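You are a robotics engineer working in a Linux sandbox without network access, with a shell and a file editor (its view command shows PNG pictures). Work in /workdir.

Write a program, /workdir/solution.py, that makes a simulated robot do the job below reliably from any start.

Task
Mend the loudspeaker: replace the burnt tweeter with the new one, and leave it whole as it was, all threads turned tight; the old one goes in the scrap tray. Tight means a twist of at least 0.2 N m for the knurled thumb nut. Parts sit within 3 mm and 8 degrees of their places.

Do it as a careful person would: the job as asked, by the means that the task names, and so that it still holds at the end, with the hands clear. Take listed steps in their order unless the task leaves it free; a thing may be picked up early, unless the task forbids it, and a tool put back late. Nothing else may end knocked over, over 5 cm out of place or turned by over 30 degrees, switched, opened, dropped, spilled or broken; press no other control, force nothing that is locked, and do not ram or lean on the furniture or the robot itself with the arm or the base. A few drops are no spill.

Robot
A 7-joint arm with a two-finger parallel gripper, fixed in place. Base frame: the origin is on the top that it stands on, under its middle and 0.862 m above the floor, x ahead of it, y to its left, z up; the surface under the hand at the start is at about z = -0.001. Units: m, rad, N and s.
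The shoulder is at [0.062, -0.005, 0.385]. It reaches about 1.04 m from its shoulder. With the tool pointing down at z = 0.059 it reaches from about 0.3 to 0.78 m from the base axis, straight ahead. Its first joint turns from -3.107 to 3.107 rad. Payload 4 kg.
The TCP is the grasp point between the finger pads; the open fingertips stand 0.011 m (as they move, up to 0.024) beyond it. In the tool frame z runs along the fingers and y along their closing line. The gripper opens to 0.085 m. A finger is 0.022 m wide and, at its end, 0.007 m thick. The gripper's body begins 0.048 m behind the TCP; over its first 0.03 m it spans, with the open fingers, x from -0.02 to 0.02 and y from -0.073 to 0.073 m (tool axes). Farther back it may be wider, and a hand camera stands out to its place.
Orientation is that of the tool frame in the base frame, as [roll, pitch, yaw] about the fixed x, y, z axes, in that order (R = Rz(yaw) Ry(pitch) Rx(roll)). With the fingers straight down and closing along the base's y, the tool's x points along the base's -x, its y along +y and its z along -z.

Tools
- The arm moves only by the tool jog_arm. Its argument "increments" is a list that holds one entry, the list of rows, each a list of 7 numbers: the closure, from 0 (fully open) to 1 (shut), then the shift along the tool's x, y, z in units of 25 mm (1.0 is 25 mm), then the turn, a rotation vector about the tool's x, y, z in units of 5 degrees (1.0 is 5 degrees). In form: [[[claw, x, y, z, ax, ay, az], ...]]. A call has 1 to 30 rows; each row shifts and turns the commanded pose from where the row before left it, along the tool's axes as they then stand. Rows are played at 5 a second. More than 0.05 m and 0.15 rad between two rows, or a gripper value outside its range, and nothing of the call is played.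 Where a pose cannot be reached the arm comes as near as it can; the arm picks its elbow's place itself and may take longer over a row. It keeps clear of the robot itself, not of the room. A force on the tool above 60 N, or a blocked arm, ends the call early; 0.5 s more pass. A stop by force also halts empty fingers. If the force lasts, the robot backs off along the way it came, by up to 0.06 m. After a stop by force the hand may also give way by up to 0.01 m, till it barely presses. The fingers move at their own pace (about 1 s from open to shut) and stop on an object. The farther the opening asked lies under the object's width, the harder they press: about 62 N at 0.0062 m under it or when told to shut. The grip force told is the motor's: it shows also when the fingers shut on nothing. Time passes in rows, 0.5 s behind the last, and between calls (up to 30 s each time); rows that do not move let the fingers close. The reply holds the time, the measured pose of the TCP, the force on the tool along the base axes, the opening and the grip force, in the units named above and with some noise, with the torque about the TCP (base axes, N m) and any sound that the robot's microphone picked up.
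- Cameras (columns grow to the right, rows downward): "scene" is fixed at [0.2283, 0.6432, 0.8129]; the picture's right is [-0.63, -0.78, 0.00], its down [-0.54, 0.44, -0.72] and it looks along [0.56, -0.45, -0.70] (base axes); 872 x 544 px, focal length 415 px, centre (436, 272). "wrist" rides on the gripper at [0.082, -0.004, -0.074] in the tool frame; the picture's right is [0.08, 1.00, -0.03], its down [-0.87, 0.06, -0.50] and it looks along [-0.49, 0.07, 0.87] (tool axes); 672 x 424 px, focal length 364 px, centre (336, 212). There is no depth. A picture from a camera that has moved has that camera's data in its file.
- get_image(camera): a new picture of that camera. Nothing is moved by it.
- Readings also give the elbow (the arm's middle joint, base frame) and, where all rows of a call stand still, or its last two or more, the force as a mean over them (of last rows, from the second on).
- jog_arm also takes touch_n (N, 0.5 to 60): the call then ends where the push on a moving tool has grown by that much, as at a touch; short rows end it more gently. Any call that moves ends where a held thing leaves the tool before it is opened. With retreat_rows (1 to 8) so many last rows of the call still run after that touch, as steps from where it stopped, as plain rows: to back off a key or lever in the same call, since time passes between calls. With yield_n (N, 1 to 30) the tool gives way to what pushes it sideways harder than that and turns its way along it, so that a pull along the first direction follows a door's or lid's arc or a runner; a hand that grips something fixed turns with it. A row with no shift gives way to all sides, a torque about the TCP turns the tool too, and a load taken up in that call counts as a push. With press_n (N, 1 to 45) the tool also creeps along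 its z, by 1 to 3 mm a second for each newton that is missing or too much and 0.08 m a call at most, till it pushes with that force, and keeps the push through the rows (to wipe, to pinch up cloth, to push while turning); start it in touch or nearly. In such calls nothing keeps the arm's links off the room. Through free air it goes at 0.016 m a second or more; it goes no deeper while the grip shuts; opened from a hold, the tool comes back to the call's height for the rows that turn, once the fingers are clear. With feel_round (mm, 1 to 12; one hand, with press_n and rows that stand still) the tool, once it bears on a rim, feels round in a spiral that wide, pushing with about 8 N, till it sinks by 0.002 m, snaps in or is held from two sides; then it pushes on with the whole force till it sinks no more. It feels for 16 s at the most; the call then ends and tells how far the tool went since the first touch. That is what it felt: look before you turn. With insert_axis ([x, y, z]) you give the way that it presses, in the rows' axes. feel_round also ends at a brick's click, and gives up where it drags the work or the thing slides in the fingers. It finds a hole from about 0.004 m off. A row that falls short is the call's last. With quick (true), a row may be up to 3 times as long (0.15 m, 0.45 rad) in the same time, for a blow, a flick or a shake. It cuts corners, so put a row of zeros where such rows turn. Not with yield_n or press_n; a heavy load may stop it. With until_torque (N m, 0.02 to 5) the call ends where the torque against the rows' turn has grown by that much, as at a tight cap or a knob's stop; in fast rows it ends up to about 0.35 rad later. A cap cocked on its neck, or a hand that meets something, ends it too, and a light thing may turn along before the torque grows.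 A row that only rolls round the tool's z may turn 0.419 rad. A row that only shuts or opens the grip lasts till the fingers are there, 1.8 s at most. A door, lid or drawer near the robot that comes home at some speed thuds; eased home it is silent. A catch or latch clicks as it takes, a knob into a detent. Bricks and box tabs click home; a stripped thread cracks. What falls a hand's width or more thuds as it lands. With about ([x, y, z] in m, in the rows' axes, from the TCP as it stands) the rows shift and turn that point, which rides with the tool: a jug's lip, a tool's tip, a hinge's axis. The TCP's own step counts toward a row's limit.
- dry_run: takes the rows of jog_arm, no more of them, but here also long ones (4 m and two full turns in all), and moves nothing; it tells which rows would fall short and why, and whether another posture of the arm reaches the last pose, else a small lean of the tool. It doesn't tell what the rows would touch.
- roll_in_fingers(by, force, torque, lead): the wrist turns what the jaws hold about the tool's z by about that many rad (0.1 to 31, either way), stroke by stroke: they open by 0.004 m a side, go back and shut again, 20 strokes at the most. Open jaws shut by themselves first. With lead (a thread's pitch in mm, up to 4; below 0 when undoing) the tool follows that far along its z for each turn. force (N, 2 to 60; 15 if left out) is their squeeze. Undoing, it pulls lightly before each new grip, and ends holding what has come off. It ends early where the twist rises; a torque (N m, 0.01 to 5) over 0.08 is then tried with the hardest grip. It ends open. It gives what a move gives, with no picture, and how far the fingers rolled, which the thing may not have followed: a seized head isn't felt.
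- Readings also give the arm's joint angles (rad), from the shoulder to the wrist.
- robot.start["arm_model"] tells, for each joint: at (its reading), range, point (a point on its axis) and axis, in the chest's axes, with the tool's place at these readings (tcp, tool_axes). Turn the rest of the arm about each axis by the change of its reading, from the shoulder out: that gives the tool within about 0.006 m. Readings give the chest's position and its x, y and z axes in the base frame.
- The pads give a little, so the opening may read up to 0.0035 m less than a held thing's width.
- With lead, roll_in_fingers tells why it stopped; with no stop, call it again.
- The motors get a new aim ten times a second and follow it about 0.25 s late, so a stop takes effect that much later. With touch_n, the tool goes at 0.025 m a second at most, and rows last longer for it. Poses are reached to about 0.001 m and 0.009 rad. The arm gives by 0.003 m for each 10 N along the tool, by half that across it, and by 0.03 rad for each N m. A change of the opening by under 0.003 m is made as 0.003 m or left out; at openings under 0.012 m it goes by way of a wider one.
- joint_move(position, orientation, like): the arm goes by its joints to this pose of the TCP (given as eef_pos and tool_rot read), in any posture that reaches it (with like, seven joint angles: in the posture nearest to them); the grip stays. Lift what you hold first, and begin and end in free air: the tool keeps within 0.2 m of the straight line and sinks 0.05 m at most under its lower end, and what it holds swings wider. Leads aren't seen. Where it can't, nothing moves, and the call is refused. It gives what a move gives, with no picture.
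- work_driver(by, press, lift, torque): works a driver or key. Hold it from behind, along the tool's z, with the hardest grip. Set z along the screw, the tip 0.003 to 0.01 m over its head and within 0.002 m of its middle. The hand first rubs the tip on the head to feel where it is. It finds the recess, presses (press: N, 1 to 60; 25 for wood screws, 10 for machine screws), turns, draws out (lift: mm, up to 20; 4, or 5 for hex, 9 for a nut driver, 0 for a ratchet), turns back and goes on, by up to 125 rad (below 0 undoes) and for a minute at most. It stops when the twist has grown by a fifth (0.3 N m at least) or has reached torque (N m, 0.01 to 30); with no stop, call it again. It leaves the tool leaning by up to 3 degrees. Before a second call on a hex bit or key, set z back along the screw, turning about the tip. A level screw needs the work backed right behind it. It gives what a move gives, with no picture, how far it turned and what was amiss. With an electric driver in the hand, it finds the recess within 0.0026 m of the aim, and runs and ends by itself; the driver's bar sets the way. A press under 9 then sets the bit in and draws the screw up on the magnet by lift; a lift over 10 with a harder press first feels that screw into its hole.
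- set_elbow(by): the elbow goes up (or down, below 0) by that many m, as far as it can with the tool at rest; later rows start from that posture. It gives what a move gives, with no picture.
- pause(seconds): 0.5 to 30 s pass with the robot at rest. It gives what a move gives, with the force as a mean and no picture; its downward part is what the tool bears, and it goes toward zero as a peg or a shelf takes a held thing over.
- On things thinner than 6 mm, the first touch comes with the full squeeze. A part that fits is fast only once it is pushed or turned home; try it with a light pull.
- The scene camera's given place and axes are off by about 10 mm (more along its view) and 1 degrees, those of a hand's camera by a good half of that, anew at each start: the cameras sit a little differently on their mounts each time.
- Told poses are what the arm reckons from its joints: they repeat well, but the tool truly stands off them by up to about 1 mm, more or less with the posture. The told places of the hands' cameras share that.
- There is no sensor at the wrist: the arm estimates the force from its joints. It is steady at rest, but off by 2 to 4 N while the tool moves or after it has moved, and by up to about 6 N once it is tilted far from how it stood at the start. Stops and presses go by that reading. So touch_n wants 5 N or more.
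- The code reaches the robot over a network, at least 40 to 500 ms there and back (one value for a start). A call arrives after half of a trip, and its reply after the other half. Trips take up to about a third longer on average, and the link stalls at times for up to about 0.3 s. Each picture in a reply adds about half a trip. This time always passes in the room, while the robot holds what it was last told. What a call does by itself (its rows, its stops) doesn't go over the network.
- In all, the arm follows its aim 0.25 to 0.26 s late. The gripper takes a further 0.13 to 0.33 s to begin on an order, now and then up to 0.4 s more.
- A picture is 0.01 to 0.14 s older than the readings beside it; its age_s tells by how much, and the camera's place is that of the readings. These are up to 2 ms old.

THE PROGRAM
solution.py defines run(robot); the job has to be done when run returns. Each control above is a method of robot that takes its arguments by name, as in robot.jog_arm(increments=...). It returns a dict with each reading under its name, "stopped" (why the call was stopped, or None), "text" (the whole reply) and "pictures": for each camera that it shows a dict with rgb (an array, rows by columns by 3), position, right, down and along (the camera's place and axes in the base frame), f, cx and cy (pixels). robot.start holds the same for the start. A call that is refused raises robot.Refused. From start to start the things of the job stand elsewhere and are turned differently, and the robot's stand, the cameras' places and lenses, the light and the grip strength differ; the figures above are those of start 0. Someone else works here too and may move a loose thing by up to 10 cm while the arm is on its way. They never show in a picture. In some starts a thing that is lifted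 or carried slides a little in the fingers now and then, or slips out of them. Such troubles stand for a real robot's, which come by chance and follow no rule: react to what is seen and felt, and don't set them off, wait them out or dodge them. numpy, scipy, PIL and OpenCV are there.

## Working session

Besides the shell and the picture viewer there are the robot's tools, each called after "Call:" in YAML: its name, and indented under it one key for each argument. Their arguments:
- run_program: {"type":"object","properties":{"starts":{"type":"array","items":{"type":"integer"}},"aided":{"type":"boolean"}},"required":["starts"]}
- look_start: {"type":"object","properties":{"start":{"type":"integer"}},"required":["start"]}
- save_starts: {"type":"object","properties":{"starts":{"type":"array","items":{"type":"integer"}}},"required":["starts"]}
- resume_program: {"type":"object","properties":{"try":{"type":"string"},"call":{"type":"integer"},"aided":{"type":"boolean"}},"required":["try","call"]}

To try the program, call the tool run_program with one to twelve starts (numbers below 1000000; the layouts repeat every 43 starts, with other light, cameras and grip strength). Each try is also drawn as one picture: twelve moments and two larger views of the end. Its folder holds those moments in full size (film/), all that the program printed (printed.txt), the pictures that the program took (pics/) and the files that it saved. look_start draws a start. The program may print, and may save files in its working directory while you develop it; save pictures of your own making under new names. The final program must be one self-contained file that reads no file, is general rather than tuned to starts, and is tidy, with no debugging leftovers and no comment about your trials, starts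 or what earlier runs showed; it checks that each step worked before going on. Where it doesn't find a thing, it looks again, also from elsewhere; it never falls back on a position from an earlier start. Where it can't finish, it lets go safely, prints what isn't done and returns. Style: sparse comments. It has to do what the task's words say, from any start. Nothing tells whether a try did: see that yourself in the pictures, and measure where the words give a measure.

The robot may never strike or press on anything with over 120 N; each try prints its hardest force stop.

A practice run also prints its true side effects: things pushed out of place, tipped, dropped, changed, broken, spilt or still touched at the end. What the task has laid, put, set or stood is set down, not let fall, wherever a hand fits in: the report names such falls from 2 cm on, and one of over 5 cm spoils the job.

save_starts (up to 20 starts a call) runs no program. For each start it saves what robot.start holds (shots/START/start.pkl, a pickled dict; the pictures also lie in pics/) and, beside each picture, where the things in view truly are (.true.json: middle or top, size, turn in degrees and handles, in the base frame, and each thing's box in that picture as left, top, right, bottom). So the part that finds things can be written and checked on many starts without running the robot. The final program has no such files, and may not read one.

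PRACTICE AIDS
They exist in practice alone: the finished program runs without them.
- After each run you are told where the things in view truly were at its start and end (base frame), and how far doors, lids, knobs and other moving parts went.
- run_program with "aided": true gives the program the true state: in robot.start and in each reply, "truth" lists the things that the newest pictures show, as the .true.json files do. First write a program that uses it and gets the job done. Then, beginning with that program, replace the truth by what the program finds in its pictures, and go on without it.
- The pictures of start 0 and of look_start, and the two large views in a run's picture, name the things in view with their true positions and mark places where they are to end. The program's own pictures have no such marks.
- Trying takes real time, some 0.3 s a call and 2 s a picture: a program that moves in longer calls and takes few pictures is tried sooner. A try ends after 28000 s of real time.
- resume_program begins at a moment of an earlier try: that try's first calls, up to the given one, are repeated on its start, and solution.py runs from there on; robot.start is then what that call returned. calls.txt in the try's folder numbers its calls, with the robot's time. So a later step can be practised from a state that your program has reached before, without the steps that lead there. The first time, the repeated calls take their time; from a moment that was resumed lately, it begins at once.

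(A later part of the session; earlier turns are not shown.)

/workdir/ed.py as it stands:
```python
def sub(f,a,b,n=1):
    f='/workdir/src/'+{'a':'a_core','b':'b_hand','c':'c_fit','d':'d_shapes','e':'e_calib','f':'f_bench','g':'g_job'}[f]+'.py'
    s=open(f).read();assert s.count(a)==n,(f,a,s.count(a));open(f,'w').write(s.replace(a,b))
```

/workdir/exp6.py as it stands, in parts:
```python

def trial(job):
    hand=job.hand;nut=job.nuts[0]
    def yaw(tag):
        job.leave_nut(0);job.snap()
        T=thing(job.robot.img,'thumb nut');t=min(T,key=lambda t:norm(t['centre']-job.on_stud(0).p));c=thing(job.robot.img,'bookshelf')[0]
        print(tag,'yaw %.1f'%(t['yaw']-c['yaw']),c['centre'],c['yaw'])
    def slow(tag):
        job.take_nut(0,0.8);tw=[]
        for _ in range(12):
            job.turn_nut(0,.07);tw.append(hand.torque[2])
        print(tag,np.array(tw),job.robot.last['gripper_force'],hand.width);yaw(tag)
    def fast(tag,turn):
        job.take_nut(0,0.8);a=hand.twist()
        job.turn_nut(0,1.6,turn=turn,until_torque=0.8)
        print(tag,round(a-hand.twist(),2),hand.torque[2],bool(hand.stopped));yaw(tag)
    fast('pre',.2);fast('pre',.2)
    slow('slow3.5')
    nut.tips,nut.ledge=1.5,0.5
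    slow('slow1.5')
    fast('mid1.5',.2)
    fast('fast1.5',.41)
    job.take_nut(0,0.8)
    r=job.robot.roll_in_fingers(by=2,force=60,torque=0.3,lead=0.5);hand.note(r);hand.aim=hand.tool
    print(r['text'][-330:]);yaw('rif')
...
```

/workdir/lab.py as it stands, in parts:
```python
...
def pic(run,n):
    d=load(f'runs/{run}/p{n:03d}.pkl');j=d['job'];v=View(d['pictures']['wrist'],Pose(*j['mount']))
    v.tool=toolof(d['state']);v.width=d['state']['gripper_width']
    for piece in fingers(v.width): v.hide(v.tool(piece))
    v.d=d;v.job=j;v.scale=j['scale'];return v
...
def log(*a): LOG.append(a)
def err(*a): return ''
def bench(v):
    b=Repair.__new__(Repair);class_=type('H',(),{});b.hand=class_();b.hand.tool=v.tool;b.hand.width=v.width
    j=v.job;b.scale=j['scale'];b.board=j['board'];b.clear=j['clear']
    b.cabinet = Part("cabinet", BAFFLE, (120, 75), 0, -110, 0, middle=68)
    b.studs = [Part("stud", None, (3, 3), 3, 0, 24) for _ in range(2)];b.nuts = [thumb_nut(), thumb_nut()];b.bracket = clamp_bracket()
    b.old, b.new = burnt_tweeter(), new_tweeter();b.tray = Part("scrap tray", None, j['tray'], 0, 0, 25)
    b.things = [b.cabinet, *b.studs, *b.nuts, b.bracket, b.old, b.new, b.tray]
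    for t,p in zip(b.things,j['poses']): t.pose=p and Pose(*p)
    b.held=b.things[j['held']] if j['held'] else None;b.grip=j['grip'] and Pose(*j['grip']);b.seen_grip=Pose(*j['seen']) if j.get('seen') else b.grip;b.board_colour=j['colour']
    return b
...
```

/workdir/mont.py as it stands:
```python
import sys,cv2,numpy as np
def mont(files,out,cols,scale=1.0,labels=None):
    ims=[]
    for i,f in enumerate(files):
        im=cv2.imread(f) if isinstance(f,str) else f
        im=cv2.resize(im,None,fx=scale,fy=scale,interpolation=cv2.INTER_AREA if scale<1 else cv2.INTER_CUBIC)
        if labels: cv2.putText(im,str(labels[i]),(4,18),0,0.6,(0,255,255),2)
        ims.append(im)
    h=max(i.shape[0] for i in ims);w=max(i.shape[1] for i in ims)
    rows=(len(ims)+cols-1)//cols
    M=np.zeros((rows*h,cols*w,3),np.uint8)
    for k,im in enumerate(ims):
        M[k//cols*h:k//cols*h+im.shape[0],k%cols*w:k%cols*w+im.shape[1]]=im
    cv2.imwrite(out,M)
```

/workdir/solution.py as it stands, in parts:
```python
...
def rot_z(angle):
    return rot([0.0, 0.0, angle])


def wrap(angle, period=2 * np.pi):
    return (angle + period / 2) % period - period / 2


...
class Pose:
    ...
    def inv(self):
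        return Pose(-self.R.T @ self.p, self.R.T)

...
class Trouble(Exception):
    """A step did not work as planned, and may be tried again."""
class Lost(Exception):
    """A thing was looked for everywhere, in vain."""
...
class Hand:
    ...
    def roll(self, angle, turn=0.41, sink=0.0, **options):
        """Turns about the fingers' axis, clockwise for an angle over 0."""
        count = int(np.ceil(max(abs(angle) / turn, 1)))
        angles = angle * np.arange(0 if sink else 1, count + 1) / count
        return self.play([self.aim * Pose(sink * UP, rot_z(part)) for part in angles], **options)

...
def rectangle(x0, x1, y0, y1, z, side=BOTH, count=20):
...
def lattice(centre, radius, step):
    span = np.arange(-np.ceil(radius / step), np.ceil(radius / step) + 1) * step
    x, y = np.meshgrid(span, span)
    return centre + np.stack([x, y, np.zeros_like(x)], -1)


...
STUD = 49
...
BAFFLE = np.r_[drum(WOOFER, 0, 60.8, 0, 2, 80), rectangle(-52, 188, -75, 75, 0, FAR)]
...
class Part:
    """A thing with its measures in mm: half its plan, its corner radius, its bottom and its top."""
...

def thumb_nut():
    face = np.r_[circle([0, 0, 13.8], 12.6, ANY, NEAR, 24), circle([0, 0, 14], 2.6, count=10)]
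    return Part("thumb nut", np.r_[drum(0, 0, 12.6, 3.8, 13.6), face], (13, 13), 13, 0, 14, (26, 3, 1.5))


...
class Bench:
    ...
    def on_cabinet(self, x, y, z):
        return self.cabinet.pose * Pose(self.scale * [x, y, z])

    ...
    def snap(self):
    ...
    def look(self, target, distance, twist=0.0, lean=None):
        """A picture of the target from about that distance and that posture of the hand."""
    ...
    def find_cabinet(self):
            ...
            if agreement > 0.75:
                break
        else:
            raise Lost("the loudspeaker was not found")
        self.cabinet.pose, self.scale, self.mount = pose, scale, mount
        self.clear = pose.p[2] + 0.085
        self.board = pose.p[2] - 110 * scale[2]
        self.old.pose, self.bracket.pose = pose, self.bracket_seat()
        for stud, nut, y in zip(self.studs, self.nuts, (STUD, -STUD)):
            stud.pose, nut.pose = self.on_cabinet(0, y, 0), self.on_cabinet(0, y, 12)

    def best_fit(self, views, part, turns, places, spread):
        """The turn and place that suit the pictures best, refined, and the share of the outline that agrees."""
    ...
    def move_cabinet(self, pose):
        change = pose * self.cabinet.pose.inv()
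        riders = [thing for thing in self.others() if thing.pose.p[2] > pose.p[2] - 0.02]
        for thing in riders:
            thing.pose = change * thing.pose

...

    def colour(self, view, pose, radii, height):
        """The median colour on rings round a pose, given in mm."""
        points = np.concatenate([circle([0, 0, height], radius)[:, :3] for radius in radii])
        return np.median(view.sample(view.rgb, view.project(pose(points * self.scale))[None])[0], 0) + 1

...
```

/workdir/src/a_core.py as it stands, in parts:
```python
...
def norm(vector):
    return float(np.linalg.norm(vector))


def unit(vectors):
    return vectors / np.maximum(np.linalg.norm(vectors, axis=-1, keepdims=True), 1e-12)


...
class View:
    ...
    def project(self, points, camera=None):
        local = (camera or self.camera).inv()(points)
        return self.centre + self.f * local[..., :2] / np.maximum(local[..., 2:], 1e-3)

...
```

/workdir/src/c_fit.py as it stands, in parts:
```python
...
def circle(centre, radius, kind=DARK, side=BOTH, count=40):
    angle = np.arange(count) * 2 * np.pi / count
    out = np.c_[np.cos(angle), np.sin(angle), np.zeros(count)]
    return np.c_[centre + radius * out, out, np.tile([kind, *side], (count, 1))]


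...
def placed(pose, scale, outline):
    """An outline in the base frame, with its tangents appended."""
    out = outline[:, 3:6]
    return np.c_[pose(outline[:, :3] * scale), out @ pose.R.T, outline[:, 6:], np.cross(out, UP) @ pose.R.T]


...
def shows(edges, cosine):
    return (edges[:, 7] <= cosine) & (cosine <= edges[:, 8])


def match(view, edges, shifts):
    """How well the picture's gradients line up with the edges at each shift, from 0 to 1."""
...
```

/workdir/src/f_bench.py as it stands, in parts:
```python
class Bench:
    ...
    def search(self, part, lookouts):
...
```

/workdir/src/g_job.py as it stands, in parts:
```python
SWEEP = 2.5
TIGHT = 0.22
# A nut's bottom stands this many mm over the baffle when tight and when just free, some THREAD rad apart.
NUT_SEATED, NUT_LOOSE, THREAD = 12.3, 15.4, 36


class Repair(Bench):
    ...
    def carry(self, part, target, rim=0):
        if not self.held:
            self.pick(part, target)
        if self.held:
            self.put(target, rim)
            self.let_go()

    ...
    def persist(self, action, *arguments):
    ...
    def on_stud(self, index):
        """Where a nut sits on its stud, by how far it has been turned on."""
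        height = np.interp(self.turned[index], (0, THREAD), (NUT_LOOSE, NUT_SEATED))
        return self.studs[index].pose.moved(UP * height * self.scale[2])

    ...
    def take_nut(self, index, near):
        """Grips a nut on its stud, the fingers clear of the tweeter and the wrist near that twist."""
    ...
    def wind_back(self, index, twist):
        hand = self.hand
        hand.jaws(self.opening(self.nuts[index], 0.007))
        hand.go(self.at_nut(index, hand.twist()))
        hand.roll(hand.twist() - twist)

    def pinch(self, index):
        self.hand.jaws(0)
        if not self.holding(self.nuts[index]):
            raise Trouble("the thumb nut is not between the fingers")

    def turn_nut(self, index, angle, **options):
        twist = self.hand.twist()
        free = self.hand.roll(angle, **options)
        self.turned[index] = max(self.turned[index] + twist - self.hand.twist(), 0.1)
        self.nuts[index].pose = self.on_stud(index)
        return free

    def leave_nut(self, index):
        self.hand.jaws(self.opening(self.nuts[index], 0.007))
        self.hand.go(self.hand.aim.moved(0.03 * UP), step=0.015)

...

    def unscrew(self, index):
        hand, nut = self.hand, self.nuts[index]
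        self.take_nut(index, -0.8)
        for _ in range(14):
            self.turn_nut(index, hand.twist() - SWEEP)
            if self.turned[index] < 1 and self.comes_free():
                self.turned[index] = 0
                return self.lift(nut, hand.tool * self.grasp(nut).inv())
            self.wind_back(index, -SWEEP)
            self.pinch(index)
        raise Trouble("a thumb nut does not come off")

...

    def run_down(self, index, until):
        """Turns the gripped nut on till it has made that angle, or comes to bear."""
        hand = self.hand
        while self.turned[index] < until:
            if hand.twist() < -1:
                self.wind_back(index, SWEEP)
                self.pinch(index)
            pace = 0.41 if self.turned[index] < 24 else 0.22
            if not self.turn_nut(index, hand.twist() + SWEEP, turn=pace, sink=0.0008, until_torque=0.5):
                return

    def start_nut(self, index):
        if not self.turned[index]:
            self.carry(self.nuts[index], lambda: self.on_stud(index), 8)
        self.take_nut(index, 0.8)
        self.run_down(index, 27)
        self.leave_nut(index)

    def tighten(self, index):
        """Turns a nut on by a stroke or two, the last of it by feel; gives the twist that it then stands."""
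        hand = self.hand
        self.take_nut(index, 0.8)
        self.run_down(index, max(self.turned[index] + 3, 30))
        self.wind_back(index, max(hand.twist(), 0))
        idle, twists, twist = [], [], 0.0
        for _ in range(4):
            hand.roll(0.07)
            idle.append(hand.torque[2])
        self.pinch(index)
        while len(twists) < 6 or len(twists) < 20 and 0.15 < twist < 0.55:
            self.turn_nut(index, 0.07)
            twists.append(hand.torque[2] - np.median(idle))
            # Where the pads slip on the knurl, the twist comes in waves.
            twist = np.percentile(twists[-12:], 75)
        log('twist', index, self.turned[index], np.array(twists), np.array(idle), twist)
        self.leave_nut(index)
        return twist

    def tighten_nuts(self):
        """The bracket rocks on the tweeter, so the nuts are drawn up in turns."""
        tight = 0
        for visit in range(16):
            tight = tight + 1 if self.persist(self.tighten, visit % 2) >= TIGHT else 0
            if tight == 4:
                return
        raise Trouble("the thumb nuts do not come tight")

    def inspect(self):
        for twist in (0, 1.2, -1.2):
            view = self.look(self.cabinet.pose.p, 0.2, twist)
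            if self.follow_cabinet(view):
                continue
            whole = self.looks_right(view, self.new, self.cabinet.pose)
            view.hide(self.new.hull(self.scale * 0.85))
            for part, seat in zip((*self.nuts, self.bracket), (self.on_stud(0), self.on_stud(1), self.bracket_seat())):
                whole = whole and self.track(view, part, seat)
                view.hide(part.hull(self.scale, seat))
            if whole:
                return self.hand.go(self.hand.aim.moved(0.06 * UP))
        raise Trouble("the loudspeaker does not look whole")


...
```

```bash
cd /workdir && cat ed.py && python3 - <<'E'
from ed import sub
sub('d','''def thumb_nut():
''','''def stud(y):
    """A stud's outline is what shows round it while its nut is gripped."""
    outline = np.r_[BAFFLE, rectangle(-28, 28, -64, 64, 12)]
    outline[:, 1] -= y
    return Part("stud", outline, (3, 3), 3, 0, 24)


def thumb_nut():
''')
sub('f','''[Part("stud", None, (3, 3), 3, 0, 24) for _ in range(2)]''','''[stud(STUD), stud(-STUD)]''')
sub('f','''        for stud, nut, y in zip(self.studs, self.nuts, (STUD, -STUD)):
            stud.pose, nut.pose = self.on_cabinet(0, y, 0), self.on_cabinet(0, y, 12)''','''        for post, nut, y in zip(self.studs, self.nuts, (STUD, -STUD)):
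            post.pose, nut.pose = self.on_cabinet(0, y, 0), self.on_cabinet(0, y, 12)''')
sub('f','''    def colour(self, view''','''    def turned_along(self, index):
        """Whether the cabinet has turned with the nut on this stud."""
        post = self.studs[index]
        turns = [rot_z(yaw) @ post.pose.R for yaw in np.arange(-0.42, 0.2, 0.02)]
        spread = [0.002, 0.002, 0.0005, 1e-6, 1e-6, 0.03]
        pose, agreement = self.best_fit([self.snap()], post, turns, lattice(post.pose.p, 0.003, 0.001), spread)
        turned = agreement > 0.5 and abs(wrap(pose.yaw - post.pose.yaw)) > 0.03
        log('along', (pose.p - post.pose.p) * 1000, np.degrees(wrap(pose.yaw - post.pose.yaw)).round(2), 'q %.2f' % agreement, err(self, self.cabinet, pose * post.pose.inv() * self.cabinet.pose))
        if turned:
            self.move_cabinet(pose * post.pose.inv() * self.cabinet.pose)
        return turned

    def colour(self, view''')
s=open('src/g_job.py').read()
a=s.index('    def run_down(');b=s.index('    def inspect(')
s=s[:a]+'''    def start_nut(self, index):
        """Puts a nut on its stud and runs it down, well short of its seat."""
        hand = self.hand
        if not self.turned[index]:
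            self.carry(self.nuts[index], lambda: self.on_stud(index), 8)
        self.take_nut(index, 0.8)
        while self.turned[index] < FREE_RUN - 1:
            if hand.twist() < -1:
                self.wind_back(index, SWEEP)
                self.pinch(index)
            angle = min(hand.twist() + SWEEP, FREE_RUN - self.turned[index])
            if not self.turn_nut(index, angle, sink=0.0008, until_torque=0.5):
                break
        self.leave_nut(index)

    def idle_torque(self):
        """What the wrist reads while the open fingers turn."""
        readings = []
        for _ in range(5):
            self.hand.roll(0.1)
            readings.append(self.hand.torque[2])
        return np.median(readings)

    def tighten(self, index):
        """Turns a nut on by feel, for a stroke at most; gives how much speaks for its being tight, from 0 to 2."""
        hand = self.hand
        self.take_nut(index, 0.8)
        self.wind_back(index, SWEEP)
        idle = self.idle_torque()
        self.pinch(index)
        readings, twist, bearing, dragged = [], 0.0, 0, False
        while hand.twist() > 0.2 - SWEEP and twist < FIRM and bearing < 14 and not dragged:
            loaded = len(readings) < 3 or max(readings[-4:]) > 0.2
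            self.turn_nut(index, 0.1 if loaded else 0.3)
            readings.append(hand.torque[2] - idle)
            # A light cabinet turns with a tight nut.
            dragged = loaded and self.turned_along(index)
            # Where the pads slip on the knurl, the twist comes in waves.
            twist = np.percentile(readings[-10:], 70) if len(readings) > 4 else 0.0
            bearing += twist >= TIGHT
        log('twist', index, self.turned[index], np.array(readings), idle, dragged, twist)
        self.leave_nut(index)
        return 2 if dragged else int(twist >= TIGHT)

    def tighten_nuts(self):
        """The bracket rocks on the tweeter, so the nuts are drawn up in turns."""
        proof = 0
        for visit in range(24):
            tight = self.persist(self.tighten, visit % 2)
            proof = proof + tight if tight else 0
            if proof >= 4:
                return
        raise Trouble("the thumb nuts do not come tight")

'''+s[b:]
s=s.replace('TIGHT = 0.22\n','TIGHT, FIRM = 0.22, 0.45\n').replace('NUT_SEATED, NUT_LOOSE, THREAD = 12.3, 15.4, 36\n','NUT_SEATED, NUT_LOOSE, THREAD = 12.3, 15.4, 36\nFREE_RUN = 27\n')
s=s.replace('''    def unscrew(self, index):
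        hand, nut = self.hand, self.nuts[index]
        self.take_nut(index, -0.8)
''','''    def loosen(self, index):
        """Starts the gripped nut, pressing down on it if the cabinet turns along."""
        for sink in (0, 0.003, 0.002):
            self.turn_nut(index, -0.12, sink=sink)
            if not self.turned_along(index):
                return
        raise Lost("a thumb nut is stuck")

    def unscrew(self, index):
        hand, nut = self.hand, self.nuts[index]
        self.take_nut(index, -0.8)
        self.loosen(index)
''')
open('src/g_job.py','w').write(s)
s=open('lab.py').read().replace('[Part("stud", None, (3, 3), 3, 0, 24) for _ in range(2)]','[stud(STUD),stud(-STUD)]');open('lab.py','w').write(s)
open('exp7.py','w').write('''
def trial(job):
    hand=job.hand
    for index in (0,1):
        job.take_nut(index,-0.8);job.loosen(index);print('undo torque',hand.torque[2])
        job.turn_nut(index,hand.twist()-SWEEP)
        job.leave_nut(index)
    job.tighten_nuts()
    job.look(job.cabinet.pose.p,.2)
    for l in open('log.txt'):
        if l.startswith('twist'): print(l.replace('0.','.').strip())
def STEPS(job,steps): return [steps[0],('trial',trial,job)]
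''')
E
cat src/*.py dbg.py exp7.py > solution.py && python3 -c "import solution"
```

```text
def sub(f,a,b,n=1):
    f='/workdir/src/'+{'a':'a_core','b':'b_hand','c':'c_fit','d':'d_shapes','e':'e_calib','f':'f_bench','g':'g_job'}[f]+'.py'
    s=open(f).read();assert s.count(a)==n,(f,a,s.count(a));open(f,'w').write(s.replace(a,b))
```

Call:
run_program:
  starts: [22,30,15,17,25,13]
  aided: true

```text
start 22: the program ran to its end; ended at 334 s after 295 calls; force stops 0; side effects: none; picture: runs/021_start22/film.png
truly, at the start (base frame, m): bookshelf loudspeaker cabinet middle [0.667, 0.171, 0.062], turned -161.0 degrees; new tweeter middle [0.405, 0.135, 0.019], turned 94.0 degrees; tweeter clamp bracket middle [0.61, 0.151, 0.107], turned -161.0 degrees; knurled thumb nut middle [0.596, 0.192, 0.117], turned -1.0 degrees; knurled thumb nut middle [0.625, 0.11, 0.116], turned -161.0 degrees; burnt tweeter middle [0.61, 0.151, 0.103], turned -161.0 degrees; scrap tray top [0.888, 0.219, 0.007], turned 63.0 degrees; repair board middle [0.662, 0.2, -0.001], turned -165.0 degrees; power valve middle [0.555, -0.012, 0.024], turned -68.0 degrees; power valve middle [0.472, -0.063, 0.024], turned -79.0 degrees
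truly, at the end (base frame, m): bookshelf loudspeaker cabinet middle [0.674, 0.167, 0.062], turned -164.0 degrees; new tweeter middle [0.406, 0.135, 0.019], turned 94.0 degrees; tweeter clamp bracket middle [0.617, 0.15, 0.107], turned -165.0 degrees; knurled thumb nut middle [0.605, 0.192, 0.116], turned -158.0 degrees; knurled thumb nut middle [0.628, 0.109, 0.116], turned 90.0 degrees; burnt tweeter middle [0.616, 0.151, 0.103], turned -165.0 degrees; scrap tray top [0.889, 0.219, 0.007], turned 63.0 degrees; power valve middle [0.555, -0.012, 0.024], turned -68.0 degrees; repair board middle [0.663, 0.2, -0.001], turned -165.0 degrees; compact disc middle [0.611, -0.037, -0.005], turned -117.0 degrees; power valve middle [0.472, -0.063, 0.024], turned -79.0 degrees; carbon record brush middle [0.753, 0.023, 0.009], turned -40.0 degrees; power valve middle [0.423, -0.075, 0.024], turned -66.0 degrees; work bench middle drawer middle [0.615, 0.103, -0.126], slid to 0.0 (shut 0.0, open 0.338); velvet record pad middle [0.774, -0.072, 0.011], turned 18.0 degrees; loudspeaker leaflet middle [0.789, -0.177, 0.134], turned -166.0 degrees
truly, parts that move: remote stop key slides from 0 (shut) to 2 (open) mm: -0 at the start, -0 to -0 on the way, -0 at the end; remote next key slides from 0 (shut) to 2 (open) mm: -0 at the start, -0 to -0 on the way, -0 at the end; remote track three key slides from 0 (shut) to 2 (open) mm: -0 at the start, -0 to -0 on the way, -0 at the end; remote pause key slides from 0 (shut) to 2 (open) mm: -0 at the start, -0 to -0 on the way, -0 at the end; remote track six key slides from 0 (shut) to 2 (open) mm: -0 at the start, -0 to -0 on the way, -0 at the end; remote play key slides from 0 (shut) to 2 (open) mm: -0 at the start, -0 to -0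 on the way, -0 at the end; work bench middle drawer slides from 0 (shut) to 338 (open) mm: 0 at the start, 0 to 0 on the way, 0 at the end
undo torque 0.18
undo torque 0.25
twist 0 36.4259 [.,-.08,.14,-.01,.03,.11,.,.1,.08,.1,.11,-.03,.03,.03,-.02,.06,.19] .13 False .1
twist 1 36.5776 [-.02,-.01,-.08,.,-.07,.02,-.08,-.08,-.11,-.19,.07,-.06,.09,-.05,-.06,-.05,-.07] .2 False -.05
twist 0 4.7259 [.11,.1,.,.11,.03,.05,.11,.04,.14,.02,.22,.08,-.01,-.01,.09,.03,.04,.16,.11] .11 False .096
twist 1 37.8776 [.06,.15,.26,.27,.29,.24,.28,.38,.42,.49,.38,.45,.4] .16 True .406
twist 0 45.0259 [.15,.07,.02,.12,.,.13,.02,.27,-.02,.12,.13,.12,.28,.09,.18,.18,.25,.21,.22,.23,.3,.2,.3,.23,.29,.17,.14,.3,.19,.11,.23] .21 False .248
twist 1 37.9776 [.34] .13 True .0
The new tweeter is fitted, the thumb nuts are tight, and the burnt tweeter is in the tray.

start 30: the program ran to its end; ended at 476 s after 392 calls; force stops 0; side effects: none; picture: runs/021_start30/film.png
truly, at the start (base frame, m): bookshelf loudspeaker cabinet middle [0.642, 0.004, 0.066], turned -169.0 degrees; new tweeter middle [0.443, 0.006, 0.023], turned -26.0 degrees; tweeter clamp bracket middle [0.578, -0.009, 0.112], turned -169.0 degrees; knurled thumb nut middle [0.569, 0.037, 0.122], turned -10.0 degrees; knurled thumb nut middle [0.588, -0.055, 0.122], turned -174.0 degrees; burnt tweeter middle [0.578, -0.009, 0.108], turned -169.0 degrees; scrap tray top [0.9, -0.012, 0.011], turned 29.0 degrees; power valve middle [0.538, -0.168, 0.028], turned -126.0 degrees; power valve middle [0.478, -0.182, 0.028], turned -58.0 degrees; power valve middle [0.4, -0.171, 0.028], turned -39.0 degrees; compact disc middle [0.611, -0.203, -0.001], turned -59.0 degrees
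truly, at the end (base frame, m): bookshelf loudspeaker cabinet middle [0.643, 0.001, 0.066], turned -170.0 degrees; new tweeter middle [0.443, 0.006, 0.023], turned -26.0 degrees; tweeter clamp bracket middle [0.578, -0.01, 0.111], turned -171.0 degrees; knurled thumb nut middle [0.571, 0.037, 0.121], turned 33.0 degrees; knurled thumb nut middle [0.587, -0.056, 0.121], turned 59.0 degrees; burnt tweeter middle [0.579, -0.01, 0.108], turned -171.0 degrees; scrap tray top [0.9, -0.013, 0.011], turned 29.0 degrees; power valve middle [0.538, -0.168, 0.028], turned -126.0 degrees; power valve middle [0.478, -0.182, 0.028], turned -58.0 degrees; repair board middle [0.676, 0.021, 0.003], turned -179.0 degrees; power valve middle [0.4, -0.171, 0.028], turned -39.0 degrees; compact disc middle [0.611, -0.203, -0.001], turned -59.0 degrees; carbon record brush middle [0.737, -0.158, 0.015], turned 9.0 degrees; work bench middle drawer middle [0.618, -0.057, -0.124], slid to 0.0 (shut 0.0, open 0.341); valve tester test key middle [0.261, -0.266, 0.071], slid to -0.0 (shut 0.0, open 0.002); velvet record pad middle [0.756, -0.256, 0.015], turned -14.0 degrees
truly, parts that move: work bench middle drawer slides from 0 (shut) to 341 (open) mm: 0 at the start, 0 to 0 on the way, 0 at the end; valve tester test key slides from 0 (shut) to 2 (open) mm: -0 at the start, -0 to -0 on the way, -0 at the end; remote stop key slides from 0 (shut) to 2 (open) mm: -0 at the start, -0 to -0 on the way, -0 at the end; remote next key slides from 0 (shut) to 2 (open) mm: -0 at the start, -0 to -0 on the way, -0 at the end
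undo torque -0.03
undo torque -0.12
twist 0 36.658 [-.04,.02,.22,-.08,.12,-.17,.06,-.07,.1,-.17,-.03,-.05,-.1,-.02,.09,.01,-.16,-.18,-.03,-.04] .04 False -.027
twist 1 36.737 [.04,.06,.04,-.03,.2,.1,.07,.03,-.08,-.06,.11,.,.09,.17,.,-.03,.06] -.02 False .069
twist 0 4.958 [-.09,.15,.07,.,-.06,.02,.13,-.06,.24,.12,.02,.02,.08,-.04,.2,-.05,.14,-.02,.05] .02 False .092
twist 1 41.237 [.01,-.07,-.13,-.1,.12,-.09,-.03,.06,.02,-.1,-.03,-.11,-.06,-.1,-.02,.03,.14] .03 False .023
twist 0 45.458 [-.14,.04,.01,-.26,.04,-.25,-.18,-.04,-.13,-.04,-.15,-.29,-.18,-.19,.1,.11,-.15] .13 False -.04
twist 1 44.037 [.27,.14,.12,.02,-.01,.35,.16,-.05,.05,.,.,.31,.22,.14,.12,.19,-.31,.26,.14,.28] -.03 True .232
twist 0 47.858 [.1,.19,.27,.06,-.1,.09,.23,.16,.,.34,.41,.4,.22,.23,-.17,-.17,.3,.37,.25,.38,.02,.43,.43,.27] .11 False .373
twist 1 44.537 [.56,.64,.32,.41,.32] -.01 False .53
The new tweeter is fitted, the thumb nuts are tight, and the burnt tweeter is in the tray.

start 15: the program ran to its end; ended at 439 s after 337 calls; force stops 0; side effects: none; picture: runs/021_start15/film.png
truly, at the start (base frame, m): bookshelf loudspeaker cabinet middle [0.601, -0.088, 0.064], turned -180.0 degrees; new tweeter middle [0.354, -0.054, 0.017], turned 115.0 degrees; tweeter clamp bracket middle [0.531, -0.089, 0.113], turned -180.0 degrees; knurled thumb nut middle [0.531, -0.039, 0.123], turned -180.0 degrees; knurled thumb nut middle [0.532, -0.139, 0.123], turned -180.0 degrees; burnt tweeter middle [0.531, -0.089, 0.109], turned -180.0 degrees; scrap tray top [0.825, -0.124, 0.004], turned 101.0 degrees; power valve middle [0.345, -0.217, 0.023], turned -65.0 degrees; power valve middle [0.3, -0.239, 0.023], turned -152.0 degrees; compact disc middle [0.456, -0.278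, -0.009], turned -53.0 degrees; carbon record brush middle [0.611, -0.259, 0.01], turned -17.0 degrees; power valve middle [0.256, -0.184, 0.023], turned -72.0 degrees; repair board middle [0.617, -0.059, -0.005], turned 175.0 degrees; loudspeaker leaflet middle [0.587, -0.501, 0.145], turned 174.0 degrees; velvet record pad middle [0.618, -0.385, 0.01], turned 15.0 degrees; remote stop key middle [0.702, -0.313, 0.01], slid to -0.0 (shut 0.0, open 0.002)
truly, at the end (base frame, m): bookshelf loudspeaker cabinet middle [0.6, -0.089, 0.064], turned 180.0 degrees; new tweeter middle [0.354, -0.054, 0.017], turned 115.0 degrees; tweeter clamp bracket middle [0.529, -0.088, 0.113], turned 180.0 degrees; knurled thumb nut middle [0.53, -0.039, 0.123], turned 34.0 degrees; knurled thumb nut middle [0.53, -0.138, 0.123], turned 87.0 degrees; burnt tweeter middle [0.53, -0.089, 0.109], turned 180.0 degrees; scrap tray top [0.825, -0.125, 0.004], turned 101.0 degrees; repair board middle [0.616, -0.059, -0.005], turned 175.0 degrees; power valve middle [0.345, -0.217, 0.023], turned -65.0 degrees; compact disc middle [0.456, -0.278, -0.009], turned -53.0 degrees; carbon record brush middle [0.611, -0.259, 0.01], turned -17.0 degrees; power valve middle [0.3, -0.239, 0.023], turned -152.0 degrees; power valve middle [0.256, -0.184, 0.023], turned -72.0 degrees; work bench middle drawer middle [0.512, -0.14, -0.145], slid to 0.0 (shut 0.0, open 0.377); velvet record pad middle [0.618, -0.385, 0.01], turned 15.0 degrees; scrap tray middle [0.825, -0.125, 0.012], turned 101.0 degrees
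truly, parts that move: remote stop key slides from 0 (shut) to 2 (open) mm: -0 at the start, -0 to -0 on the way, -0 at the end; remote next key slides from 0 (shut) to 2 (open) mm: -0 at the start, -0 to -0 on the way, -0 at the end; remote track three key slides from 0 (shut) to 2 (open) mm: -0 at the start, -0 to -0 on the way, -0 at the end; remote pause key slides from 0 (shut) to 2 (open) mm: -0 at the start, -0 to -0 on the way, -0 at the end; remote play key slides from 0 (shut) to 2 (open) mm: -0 at the start, -0 to -0 on the way, -0 at the end; remote track six key slides from 0 (shut) to 2 (open) mm: -0 at the start, -0 to -0 on the way, -0 at the end; work bench middle drawer slides from 0 (shut) to 377 (open) mm: 0 at the start, 0 to 0 on the way, 0 at the end; remote open key slides from 0 (shut) to 2 (open) mm: -0 at the start, -0 to -0 on the way, -0 at the end
undo torque 0.11
undo torque 0.21
twist 0 36.5159 [.02,.03,-.02,.03,-.06,-.06,-.09,.01,.02,-.02,.05,-.01,.,.09,-.04,-.03,-.03] .03 False .013
twist 1 36.7194 [-.04,-.05,-.1,-.07,-.03,-.04,.09,.02,-.08,-.05,-.05,.01,.02,.09,.01,.16,-.02] .06 False .02
twist 0 39.7159 [.05,.08,.08,.17,.16,.16,.25,.33,.3,.1,.33,.08,.39,.25,.33,.33,.13,.17,.28,.31,.26,.25,.29,.22] .04 False .296
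twist 1 38.5194 [.32,.29,.33,.22,.35,.38,.4,.35,.44,.26,.19,.28,.13,.29,.15,.33,.2,.] .02 False .283
twist 0 41.5159 [.37,.41,.31,.24,.23,.39,.27,.37,.32,.18,.2,.25,.34,.38,.26,.04,.23,.34] -.03 False .326
twist 1 4.3194 [.38,.26,.25,.35,.17,.2,.24,.19,.13,.29,.35,.23,.33,.31,.23,.38,.4,.42] .03 False .359
The new tweeter is fitted, the thumb nuts are tight, and the burnt tweeter is in the tray.

start 17: the program ran to its end; ended at 317 s after 312 calls; force stops 0; side effects: none; picture: runs/021_start17/film.png
truly, at the start (base frame, m): bookshelf loudspeaker cabinet middle [0.397, 0.336, 0.075], turned -139.0 degrees; new tweeter middle [0.254, 0.171, 0.025], turned -19.0 degrees; tweeter clamp bracket middle [0.348, 0.294, 0.128], turned -139.0 degrees; knurled thumb nut middle [0.318, 0.329, 0.14], turned -128.0 degrees; knurled thumb nut middle [0.378, 0.259, 0.139], turned -139.0 degrees; burnt tweeter middle [0.348, 0.294, 0.124], turned -139.0 degrees; scrap tray top [0.615, 0.412, 0.01], turned 118.0 degrees; loudspeaker leaflet middle [0.679, 0.01, 0.141], turned -147.0 degrees; velvet record pad middle [0.636, 0.105, 0.014], turned 34.0 degrees; power valve middle [0.386, 0.087, 0.028], turned -40.0 degrees; compact disc middle [0.484, 0.102, -0.002], turned -72.0 degrees; carbon record brush middle [0.563, 0.187, 0.01], turned 55.0 degrees; power valve middle [0.345, -0.005, 0.028], turned -105.0 degrees; remote stop key middle [0.658, 0.217, 0.016], slid to -0.0 (shut 0.0, open 0.002); remote pause key middle [0.67, 0.208, 0.016], slid to -0.0 (shut 0.0, open 0.002); remote open key middle [0.683, 0.199, 0.016], slid to -0.0 (shut 0.0, open 0.002)
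truly, at the end (base frame, m): bookshelf loudspeaker cabinet middle [0.396, 0.336, 0.075], turned -140.0 degrees; new tweeter middle [0.254, 0.171, 0.025], turned -19.0 degrees; tweeter clamp bracket middle [0.348, 0.295, 0.128], turned -140.0 degrees; knurled thumb nut middle [0.317, 0.33, 0.139], turned -122.0 degrees; knurled thumb nut middle [0.376, 0.26, 0.139], turned 162.0 degrees; burnt tweeter middle [0.347, 0.295, 0.124], turned -140.0 degrees; scrap tray top [0.614, 0.412, 0.01], turned 118.0 degrees; repair board middle [0.42, 0.324, 0.002], turned -147.0 degrees; power valve middle [0.386, 0.087, 0.028], turned -40.0 degrees; compact disc middle [0.484, 0.102, -0.002], turned -72.0 degrees; power valve middle [0.345, -0.005, 0.028], turned -105.0 degrees; power valve middle [0.266, -0.014, 0.028], turned -13.0 degrees; carbon record brush middle [0.563, 0.187, 0.01], turned 55.0 degrees; work bench middle drawer middle [0.413, 0.225, -0.128], slid to 0.0 (shut 0.0, open 0.35); scrap tray middle [0.614, 0.412, 0.017], turned 118.0 degrees; remote stop key middle [0.658, 0.217, 0.016], slid to -0.0 (shut 0.0, open 0.002)
truly, parts that move: remote stop key slides from 0 (shut) to 2 (open) mm: -0 at the start, -0 to -0 on the way, -0 at the end; remote pause key slides from 0 (shut) to 2 (open) mm: -0 at the start, -0 to -0 on the way, -0 at the end; remote open key slides from 0 (shut) to 2 (open) mm: -0 at the start, -0 to -0 on the way, -0 at the end; remote next key slides from 0 (shut) to 2 (open) mm: -0 at the start, -0 to -0 on the way, -0 at the end; remote track three key slides from 0 (shut) to 2 (open) mm: -0 at the start, -0 to -0 on the way, -0 at the end; work bench middle drawer slides from 0 (shut) to 350 (open) mm: 0 at the start, 0 to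 0 on the way, 0 at the end
undo torque 0.22
undo torque 0.02
twist 0 36.3308 [.03,.11,.21,-.13,-.17,-.28,-.24,-.15,-.12,.02,-.04,-.26,-.15,-.27,-.08,-.1,-.16,-.24,-.06,-.22] .15 False -.094
twist 1 36.4512 [.,-.09,-.19,-.1,-.18,-.02,-.13,-.26,-.14,.,-.15,-.09,.,-.21,-.04,.17,.11] .05 False .0
twist 0 4.6308 [.12,.1,.14,.,.07,.03,.1,.04,-.15,.14,.07,.11,.02,.04,.05,.23,.14] -.02 False .119
twist 1 38.4512 [.17,.23,.31,.4,.28,.15,.15,.18,.23,.19,.31,.41,.27,.05,-.02,.1,.16,.27] .05 False .27
twist 0 42.5308 [.09,.18,.3,.15,.21,.25,.28,.4,.28,.42,.22,.27,.31,.32,.31,.31,.31,.28,.27] -.11 False .31
twist 1 39.6512 [.32,.23,.29,.34,.4,.25,.39,.21,.23,.19,.32,.26] -.06 True .326
The new tweeter is fitted, the thumb nuts are tight, and the burnt tweeter is in the tray.

start 25: the program ran to its end; ended at 329 s after 261 calls; force stops 0; side effects: none; picture: runs/021_start25/film.png
truly, at the start (base frame, m): bookshelf loudspeaker cabinet middle [0.588, 0.049, 0.071], turned 176.0 degrees; new tweeter middle [0.407, 0.067, 0.021], turned -39.0 degrees; tweeter clamp bracket middle [0.528, 0.054, 0.123], turned 176.0 degrees; knurled thumb nut middle [0.531, 0.097, 0.135], turned 96.0 degrees; knurled thumb nut middle [0.525, 0.01, 0.133], turned 176.0 degrees; burnt tweeter middle [0.528, 0.054, 0.118], turned 176.0 degrees; scrap tray top [0.841, 0.066, 0.007], turned -170.0 degrees; valve tester test key middle [0.242, -0.272, 0.067], slid to -0.0 (shut 0.0, open 0.002); valve tester middle [0.257, -0.314, 0.061], turned -172.0 degrees; power valve middle [0.334, -0.172, 0.023], turned -70.0 degrees; power valve middle [0.4, -0.161, 0.023], turned -60.0 degrees; power valve middle [0.526, -0.133, 0.023], turned -81.0 degrees; valve tester cord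 middle [0.473, -0.431, 0.011]
truly, at the end (base frame, m): bookshelf loudspeaker cabinet middle [0.589, 0.05, 0.071], turned 176.0 degrees; new tweeter middle [0.408, 0.067, 0.021], turned -39.0 degrees; tweeter clamp bracket middle [0.529, 0.053, 0.123], turned 176.0 degrees; knurled thumb nut middle [0.532, 0.098, 0.135], turned 74.0 degrees; knurled thumb nut middle [0.525, 0.011, 0.133], turned -13.0 degrees; burnt tweeter middle [0.529, 0.054, 0.119], turned 175.0 degrees; scrap tray top [0.841, 0.066, 0.007], turned -170.0 degrees; repair board middle [0.622, 0.067, -0.002], turned -172.0 degrees; power valve middle [0.526, -0.133, 0.023], turned -81.0 degrees; power valve middle [0.4, -0.161, 0.023], turned -60.0 degrees; power valve middle [0.334, -0.172, 0.023], turned -70.0 degrees; compact disc middle [0.619, -0.169, -0.006], turned -124.0 degrees; carbon record brush middle [0.727, -0.087, 0.007], turned 10.0 degrees; work bench middle drawer middle [0.573, -0.019, -0.13], slid to 0.0 (shut 0.0, open 0.344); valve tester test key middle [0.242, -0.272, 0.067], slid to -0.0 (shut 0.0, open 0.002); scrap tray middle [0.841, 0.066, 0.015], turned -170.0 degrees
truly, parts that move: valve tester test key slides from 0 (shut) to 2 (open) mm: -0 at the start, -0 to -0 on the way, -0 at the end; remote stop key slides from 0 (shut) to 2 (open) mm: -0 at the start, -0 to -0 on the way, -0 at the end; work bench middle drawer slides from 0 (shut) to 344 (open) mm: 0 at the start, 0 to 0 on the way, 0 at the end; remote next key slides from 0 (shut) to 2 (open) mm: -0 at the start, -0 to -0 on the way, -0 at the end; remote pause key slides from 0 (shut) to 2 (open) mm: -0 at the start, -0 to -0 on the way, -0 at the end; remote play key slides from 0 (shut)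 to 2 (open) mm: -0 at the start, -0 to -0 on the way, -0 at the end
undo torque -0.26
undo torque 0.04
twist 0 36.0517 [.09,.23,.08,-.11,.05,.08,-.09,-.09,.11,-.07,-.02,.21,.01,.13,.17,.,.04,.08,.,.09,.29,.24] -.15 False .142
twist 1 36.3315 [.13,-.05,-.01,.3,.28,.,.04,-.09,-.19,.21,.15,.19,.15,.1,-.11,-.18,.03,.11,.14,.07,-.01,.18,-.16] -.14 False .103
twist 0 36.1517 [.11] -.16 True .0
twist 1 4.6315 [-.18,-.08,.06,.21,.07,-.08,.01,.21,.18,.11,.14,.09,.17,.,.21,.18,.03,.03,.09,.07,.14,.41,.26,.14,.03,.12,.25,.39,.22] -.06 False .253
twist 0 36.6517 [.41,.3,.39,.31,.3] -.1 True .374
The new tweeter is fitted, the thumb nuts are tight, and the burnt tweeter is in the tray.

start 13: the program ran to its end; ended at 289 s after 316 calls; force stops 0; side effects: none; picture: runs/021_start13/film.png
truly, at the start (base frame, m): bookshelf loudspeaker cabinet middle [0.645, -0.039, 0.066], turned 173.0 degrees; new tweeter middle [0.439, 0.044, 0.021], turned -126.0 degrees; tweeter clamp bracket middle [0.58, -0.03, 0.113], turned 173.0 degrees; knurled thumb nut middle [0.586, 0.017, 0.123], turned 173.0 degrees; knurled thumb nut middle [0.574, -0.077, 0.124], turned -21.0 degrees; burnt tweeter middle [0.58, -0.03, 0.109], turned 173.0 degrees; repair board middle [0.63, -0.014, 0.0], turned 179.0 degrees
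truly, at the end (base frame, m): bookshelf loudspeaker cabinet middle [0.645, -0.038, 0.066], turned 172.0 degrees; new tweeter middle [0.44, 0.045, 0.021], turned -126.0 degrees; tweeter clamp bracket middle [0.579, -0.029, 0.113], turned 172.0 degrees; knurled thumb nut middle [0.586, 0.018, 0.123], turned -63.0 degrees; knurled thumb nut middle [0.574, -0.076, 0.123], turned 119.0 degrees; burnt tweeter middle [0.58, -0.029, 0.109], turned 172.0 degrees; repair board middle [0.63, -0.014, 0.0], turned 179.0 degrees; power valve middle [0.474, -0.195, 0.025], turned -102.0 degrees; power valve middle [0.371, -0.204, 0.025], turned -90.0 degrees; compact disc middle [0.569, -0.235, -0.004], turned -144.0 degrees; carbon record brush middle [0.702, -0.179, 0.012], turned -4.0 degrees; power valve middle [0.305, -0.166, 0.025], turned -118.0 degrees; work bench middle drawer middle [0.57, -0.09, -0.126], slid to 0.0 (shut 0.0, open 0.339); scrap tray middle [0.82, -0.07, 0.016], turned 83.0 degrees; velvet record pad middle [0.734, -0.308, 0.012], turned 6.0 degrees; loudspeaker leaflet middle [0.666, -0.406, 0.135], turned 179.0 degrees
truly, parts that move: remote stop key slides from 0 (shut) to 2 (open) mm: -0 at the start, -0 to -0 on the way, -0 at the end; remote next key slides from 0 (shut) to 2 (open) mm: -0 at the start, -0 to -0 on the way, -0 at the end; remote pause key slides from 0 (shut) to 2 (open) mm: -0 at the start, -0 to -0 on the way, -0 at the end; remote play key slides from 0 (shut) to 2 (open) mm: -0 at the start, -0 to -0 on the way, -0 at the end; remote track two key slides from 0 (shut) to 2 (open) mm: -0 at the start, -0 to -0 on the way, -0 at the end; remote open key slides from 0 (shut) to 2 (open) mm: -0 at the start, -0 to -0 on the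 way, -0 at the end; remote back key slides from 0 (shut) to 2 (open) mm: -0 at the start, -0 to -0 on the way, -0 at the end; remote track three key slides from 0 (shut) to 2 (open) mm: -0 at the start, -0 to -0 on the way, -0 at the end
undo torque 0.28
undo torque 0.23
twist 0 36.2709 [-.02,.,-.03,-.09,-.08,.,-.13,-.12,.,-.16,-.1,.05,-.06,-.03,-.01,-.07,-.07] .23 False -.024
twist 1 36.4531 [.03,.15,-.01,.09,-.06,.1,.02,.15,.03,-.03,.07,.01,-.03,.08,.09,.15,.02] .14 False .083
twist 0 4.1709 [-.13,-.33,-.07,-.11,-.2,-.08,.07,.17,.24,.11,-.08,.23,.13,.13,.31,.23,.26,.27,.45,.23,.28,.46,.56,.37,.22,.31,.52] .22 False .453
twist 1 38.2531 [.25,.26,.43,.05,.24,.12,.25,.04,.26,.15,.38,.1,.26,.34,.22,.47,.29,.33] .11 False .333
twist 0 4.6709 [.56,.63,.59,.18,.52] .11 False .584
twist 1 4.0531 [.15,.37,.16,.18,.3,.27,.34,.11,.24,.25,.4,.46,.38,.36,.52,.32,.51,.4] .22 False .418
The new tweeter is fitted, the thumb nuts are tight, and the burnt tweeter is in the tray.
```

```bash
cd /workdir && for s in 22 30 15 17 25 13; do python3 - $s <<'E'
import sys,re,numpy as np
s=sys.argv[1];n=0;R=[]
for l in open(f'runs/021_start{s}/log.txt'):
    m=re.match(r'(\d+) PIC',l)
    if m:n=int(m[1])
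    m=re.match(r'along (\S+) (\S+) q (\S+)(.*)',l)
    if m:
        y=re.search(r'yaw (\S+)',m[4]);R.append((n,float(m[2]),float(m[3]),float(y[1]) if y else np.nan,m[1]))
A=np.array([r[:4] for r in R])
print(s,len(A),'q pct',np.percentile(A[:,2],[0,10,50,90]),'yawerr',np.nanpercentile(A[:,3],[0,10,50,90,100]))
print('  ',[r for r in R if abs(r[1])>1.7][:8])
E
done
```

```text
22 54 q pct [0.55  0.613 0.745 0.95 ] yawerr [-1.4  -0.47  0.1   0.6   1.1 ]
   [(199, -2.13, 0.59, -1.4, '[-2.7,2.8,0.2]'), (291, -3.33, 0.92, -0.4, '[0.094,0.366,-0.172]')]
30 70 q pct [0.68  0.73  0.825 0.971] yawerr [-0.8 -0.5  0.   0.5  2.3]
   [(296, 1.74, 0.74, 2.3, '[1.6,-2.7,-0.5]')]
15 82 q pct [0.71 0.78 0.86 0.95] yawerr [-0.5 -0.2  0.   0.3  0.6]
   []
17 64 q pct [0.54  0.57  0.765 0.94 ] yawerr [-2.2  -0.5   0.05  0.4   0.7 ]
   [(308, -2.29, 0.56, -2.2, '[-3.7,1.9,-0.2]')]
25 53 q pct [0.59 0.7  0.78 0.92] yawerr [-2.6 -0.3 -0.1  0.6  0.7]
   [(160, -1.76, 0.59, -2.1, '[0.9,3.3,0.4]'), (257, -1.83, 0.74, -2.6, '[1.3,3.2,0.5]')]
13 70 q pct [0.58 0.65 0.79 0.94] yawerr [-0.9  -0.7  -0.2   0.31  1.4 ]
   []
```

```bash
cd /workdir && cat > t9.py <<'E'
from lab import *
import re
ims=[]
for s in (22,30,15,17,25,13):
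    run=f'021_start{s}';n=0;ns=[]
    for l in open(f'runs/{run}/log.txt'):
        m=re.match(r'(\d+) PIC',l)
        if m:n=int(m[1])
        m=re.match(r'along (\S+) (\S+) q',l)
        if m: ns.append((n,float(m[2])))
    R=[]
    for i,(n,y) in enumerate(ns):
        if i%2 and abs(y)<1: continue
        v=pic(run,n);b=bench(v);post=min(b.studs,key=lambda p:norm(p.pose.p-v.tool.p))
        turns=[rot_z(yaw)@post.pose.R for yaw in np.arange(-0.42,0.2,0.02)]
        row=[n]
        for sp,pl in ((.0002,0),(.00003,0)):
            pose,q=b.best_fit([v],post,turns,lattice(post.pose.p,pl,.001),[sp,sp,.0005,1e-6,1e-6,.03])
            row+=[np.degrees(wrap(pose.yaw-post.pose.yaw)),q]
        R.append(row)
        if abs(y)>1.7:
            im=(255*(v.rgb/255)**.6).astype(np.uint8)[...,::-1].copy();e=placed(post.pose,b.scale,post.outline)
            ok=shows(e,np.sum(unit(v.camera.p-e[:,:3])*e[:,3:6],1))
            for p in v.project(e[ok,:3]): cv2.circle(im,(int(round(p[0])),int(round(p[1]))),2,(0,255,0),-1)
            ims.append(im)
    R=np.array(R);print(s,[np.percentile(R[:,k],[0,5,50,95,100]).round(2) for k in range(1,5)]);print('   ',R[np.abs(R[:,1])>1.5].round(2).tolist())
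cv2.imwrite('v.png',np.vstack([np.hstack(ims[i:i+2]) for i in (0,2,4)]))
E
python3 t9.py
```

```text
22 [array([-3.32, -0.64, -0.11,  0.23,  0.45]), array([0.57, 0.6 , 0.76, 0.96, 1.  ]), array([-3.45, -0.62, -0.08,  0.36,  0.52]), array([0.54, 0.55, 0.73, 0.96, 1.  ])]
    [[291.0, -3.32, 0.94, -3.45, 0.9]]
30 [array([-1.16, -0.98, -0.27,  0.11,  0.27]), array([0.63, 0.67, 0.77, 0.96, 0.99]), array([-1.14, -0.81, -0.06,  0.19,  0.34]), array([0.51, 0.54, 0.71, 0.92, 0.96])]
    []
15 [array([-0.13, -0.12, -0.02,  0.13,  0.22]), array([0.68, 0.73, 0.85, 0.96, 0.96]), array([-0.2 , -0.14,  0.04,  0.19,  0.27]), array([0.65, 0.69, 0.83, 0.95, 0.98])]
    []
17 [array([-0.56, -0.41, -0.05,  0.16,  0.22]), array([0.54, 0.56, 0.78, 0.96, 0.98]), array([-0.65, -0.52, -0.08,  0.14,  0.15]), array([0.54, 0.55, 0.75, 0.96, 0.98])]
    []
25 [array([-0.07, -0.05,  0.07,  0.59,  0.99]), array([0.42, 0.59, 0.73, 0.91, 0.96]), array([-0.16, -0.13,  0.01,  0.43,  1.16]), array([0.41, 0.51, 0.71, 0.91, 0.98])]
    []
13 [array([-0.29, -0.21, -0.08,  0.12,  0.2 ]), array([0.58, 0.61, 0.79, 0.94, 1.  ]), array([-0.32, -0.23, -0.07,  0.11,  0.17]), array([0.59, 0.63, 0.77, 0.95, 0.98])]
    []
```

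```bash
cd /workdir && python3 - <<'E'
from ed import sub
sub('f','''        spread = [0.002, 0.002, 0.0005, 1e-6, 1e-6, 0.03]
        pose, agreement = self.best_fit([self.snap()], post, turns, lattice(post.pose.p, 0.003, 0.001), spread)
        turned = agreement > 0.5 and abs(wrap(pose.yaw - post.pose.yaw)) > 0.03
''','''        spread = [0.0002, 0.0002, 0.0005, 1e-6, 1e-6, 0.03]
        pose, agreement = self.best_fit([self.snap()], post, turns, post.pose.p, spread)
        turned = agreement > 0.4 and abs(wrap(pose.yaw - post.pose.yaw)) > 0.04
''')
sub('g','''        """What the wrist reads while the open fingers turn."""
        readings = []
        for _ in range(5):
            self.hand.roll(0.1)
            readings.append(self.hand.torque[2])
        return np.median(readings)
''','''        """What the wrist reads, on average, while the open fingers turn."""
        for _ in range(5):
            self.hand.roll(0.08)
            self.idle.append(self.hand.torque[2])
        return np.mean(self.idle)
''')
sub('g','''        self.spots = None
''','''        self.spots = None
        self.idle = []
''')
sub('g','''bearing < 14 and''','''bearing < 16 and''')
sub('g','''0.1 if loaded else 0.3''','''0.08 if loaded else 0.3''')
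sub('g','''        proof = 0
        for visit in range(24):
            tight = self.persist(self.tighten, visit % 2)
            proof = proof + tight if tight else 0
            if proof >= 4:
                return
''','''        proofs, index = [0, 0], 0
        for _ in range(24):
            tight = self.persist(self.tighten, index)
            proofs[index] = min(proofs[index] + tight, proofs[1 - index] + 1) if tight else 0
            if min(proofs) >= 2:
                return
            if proofs[1 - index] <= proofs[index]:
                index = 1 - index
''')
E
cat src/*.py dbg.py > solution.py && python3 -c "import solution"
```

```text
(no output)
```

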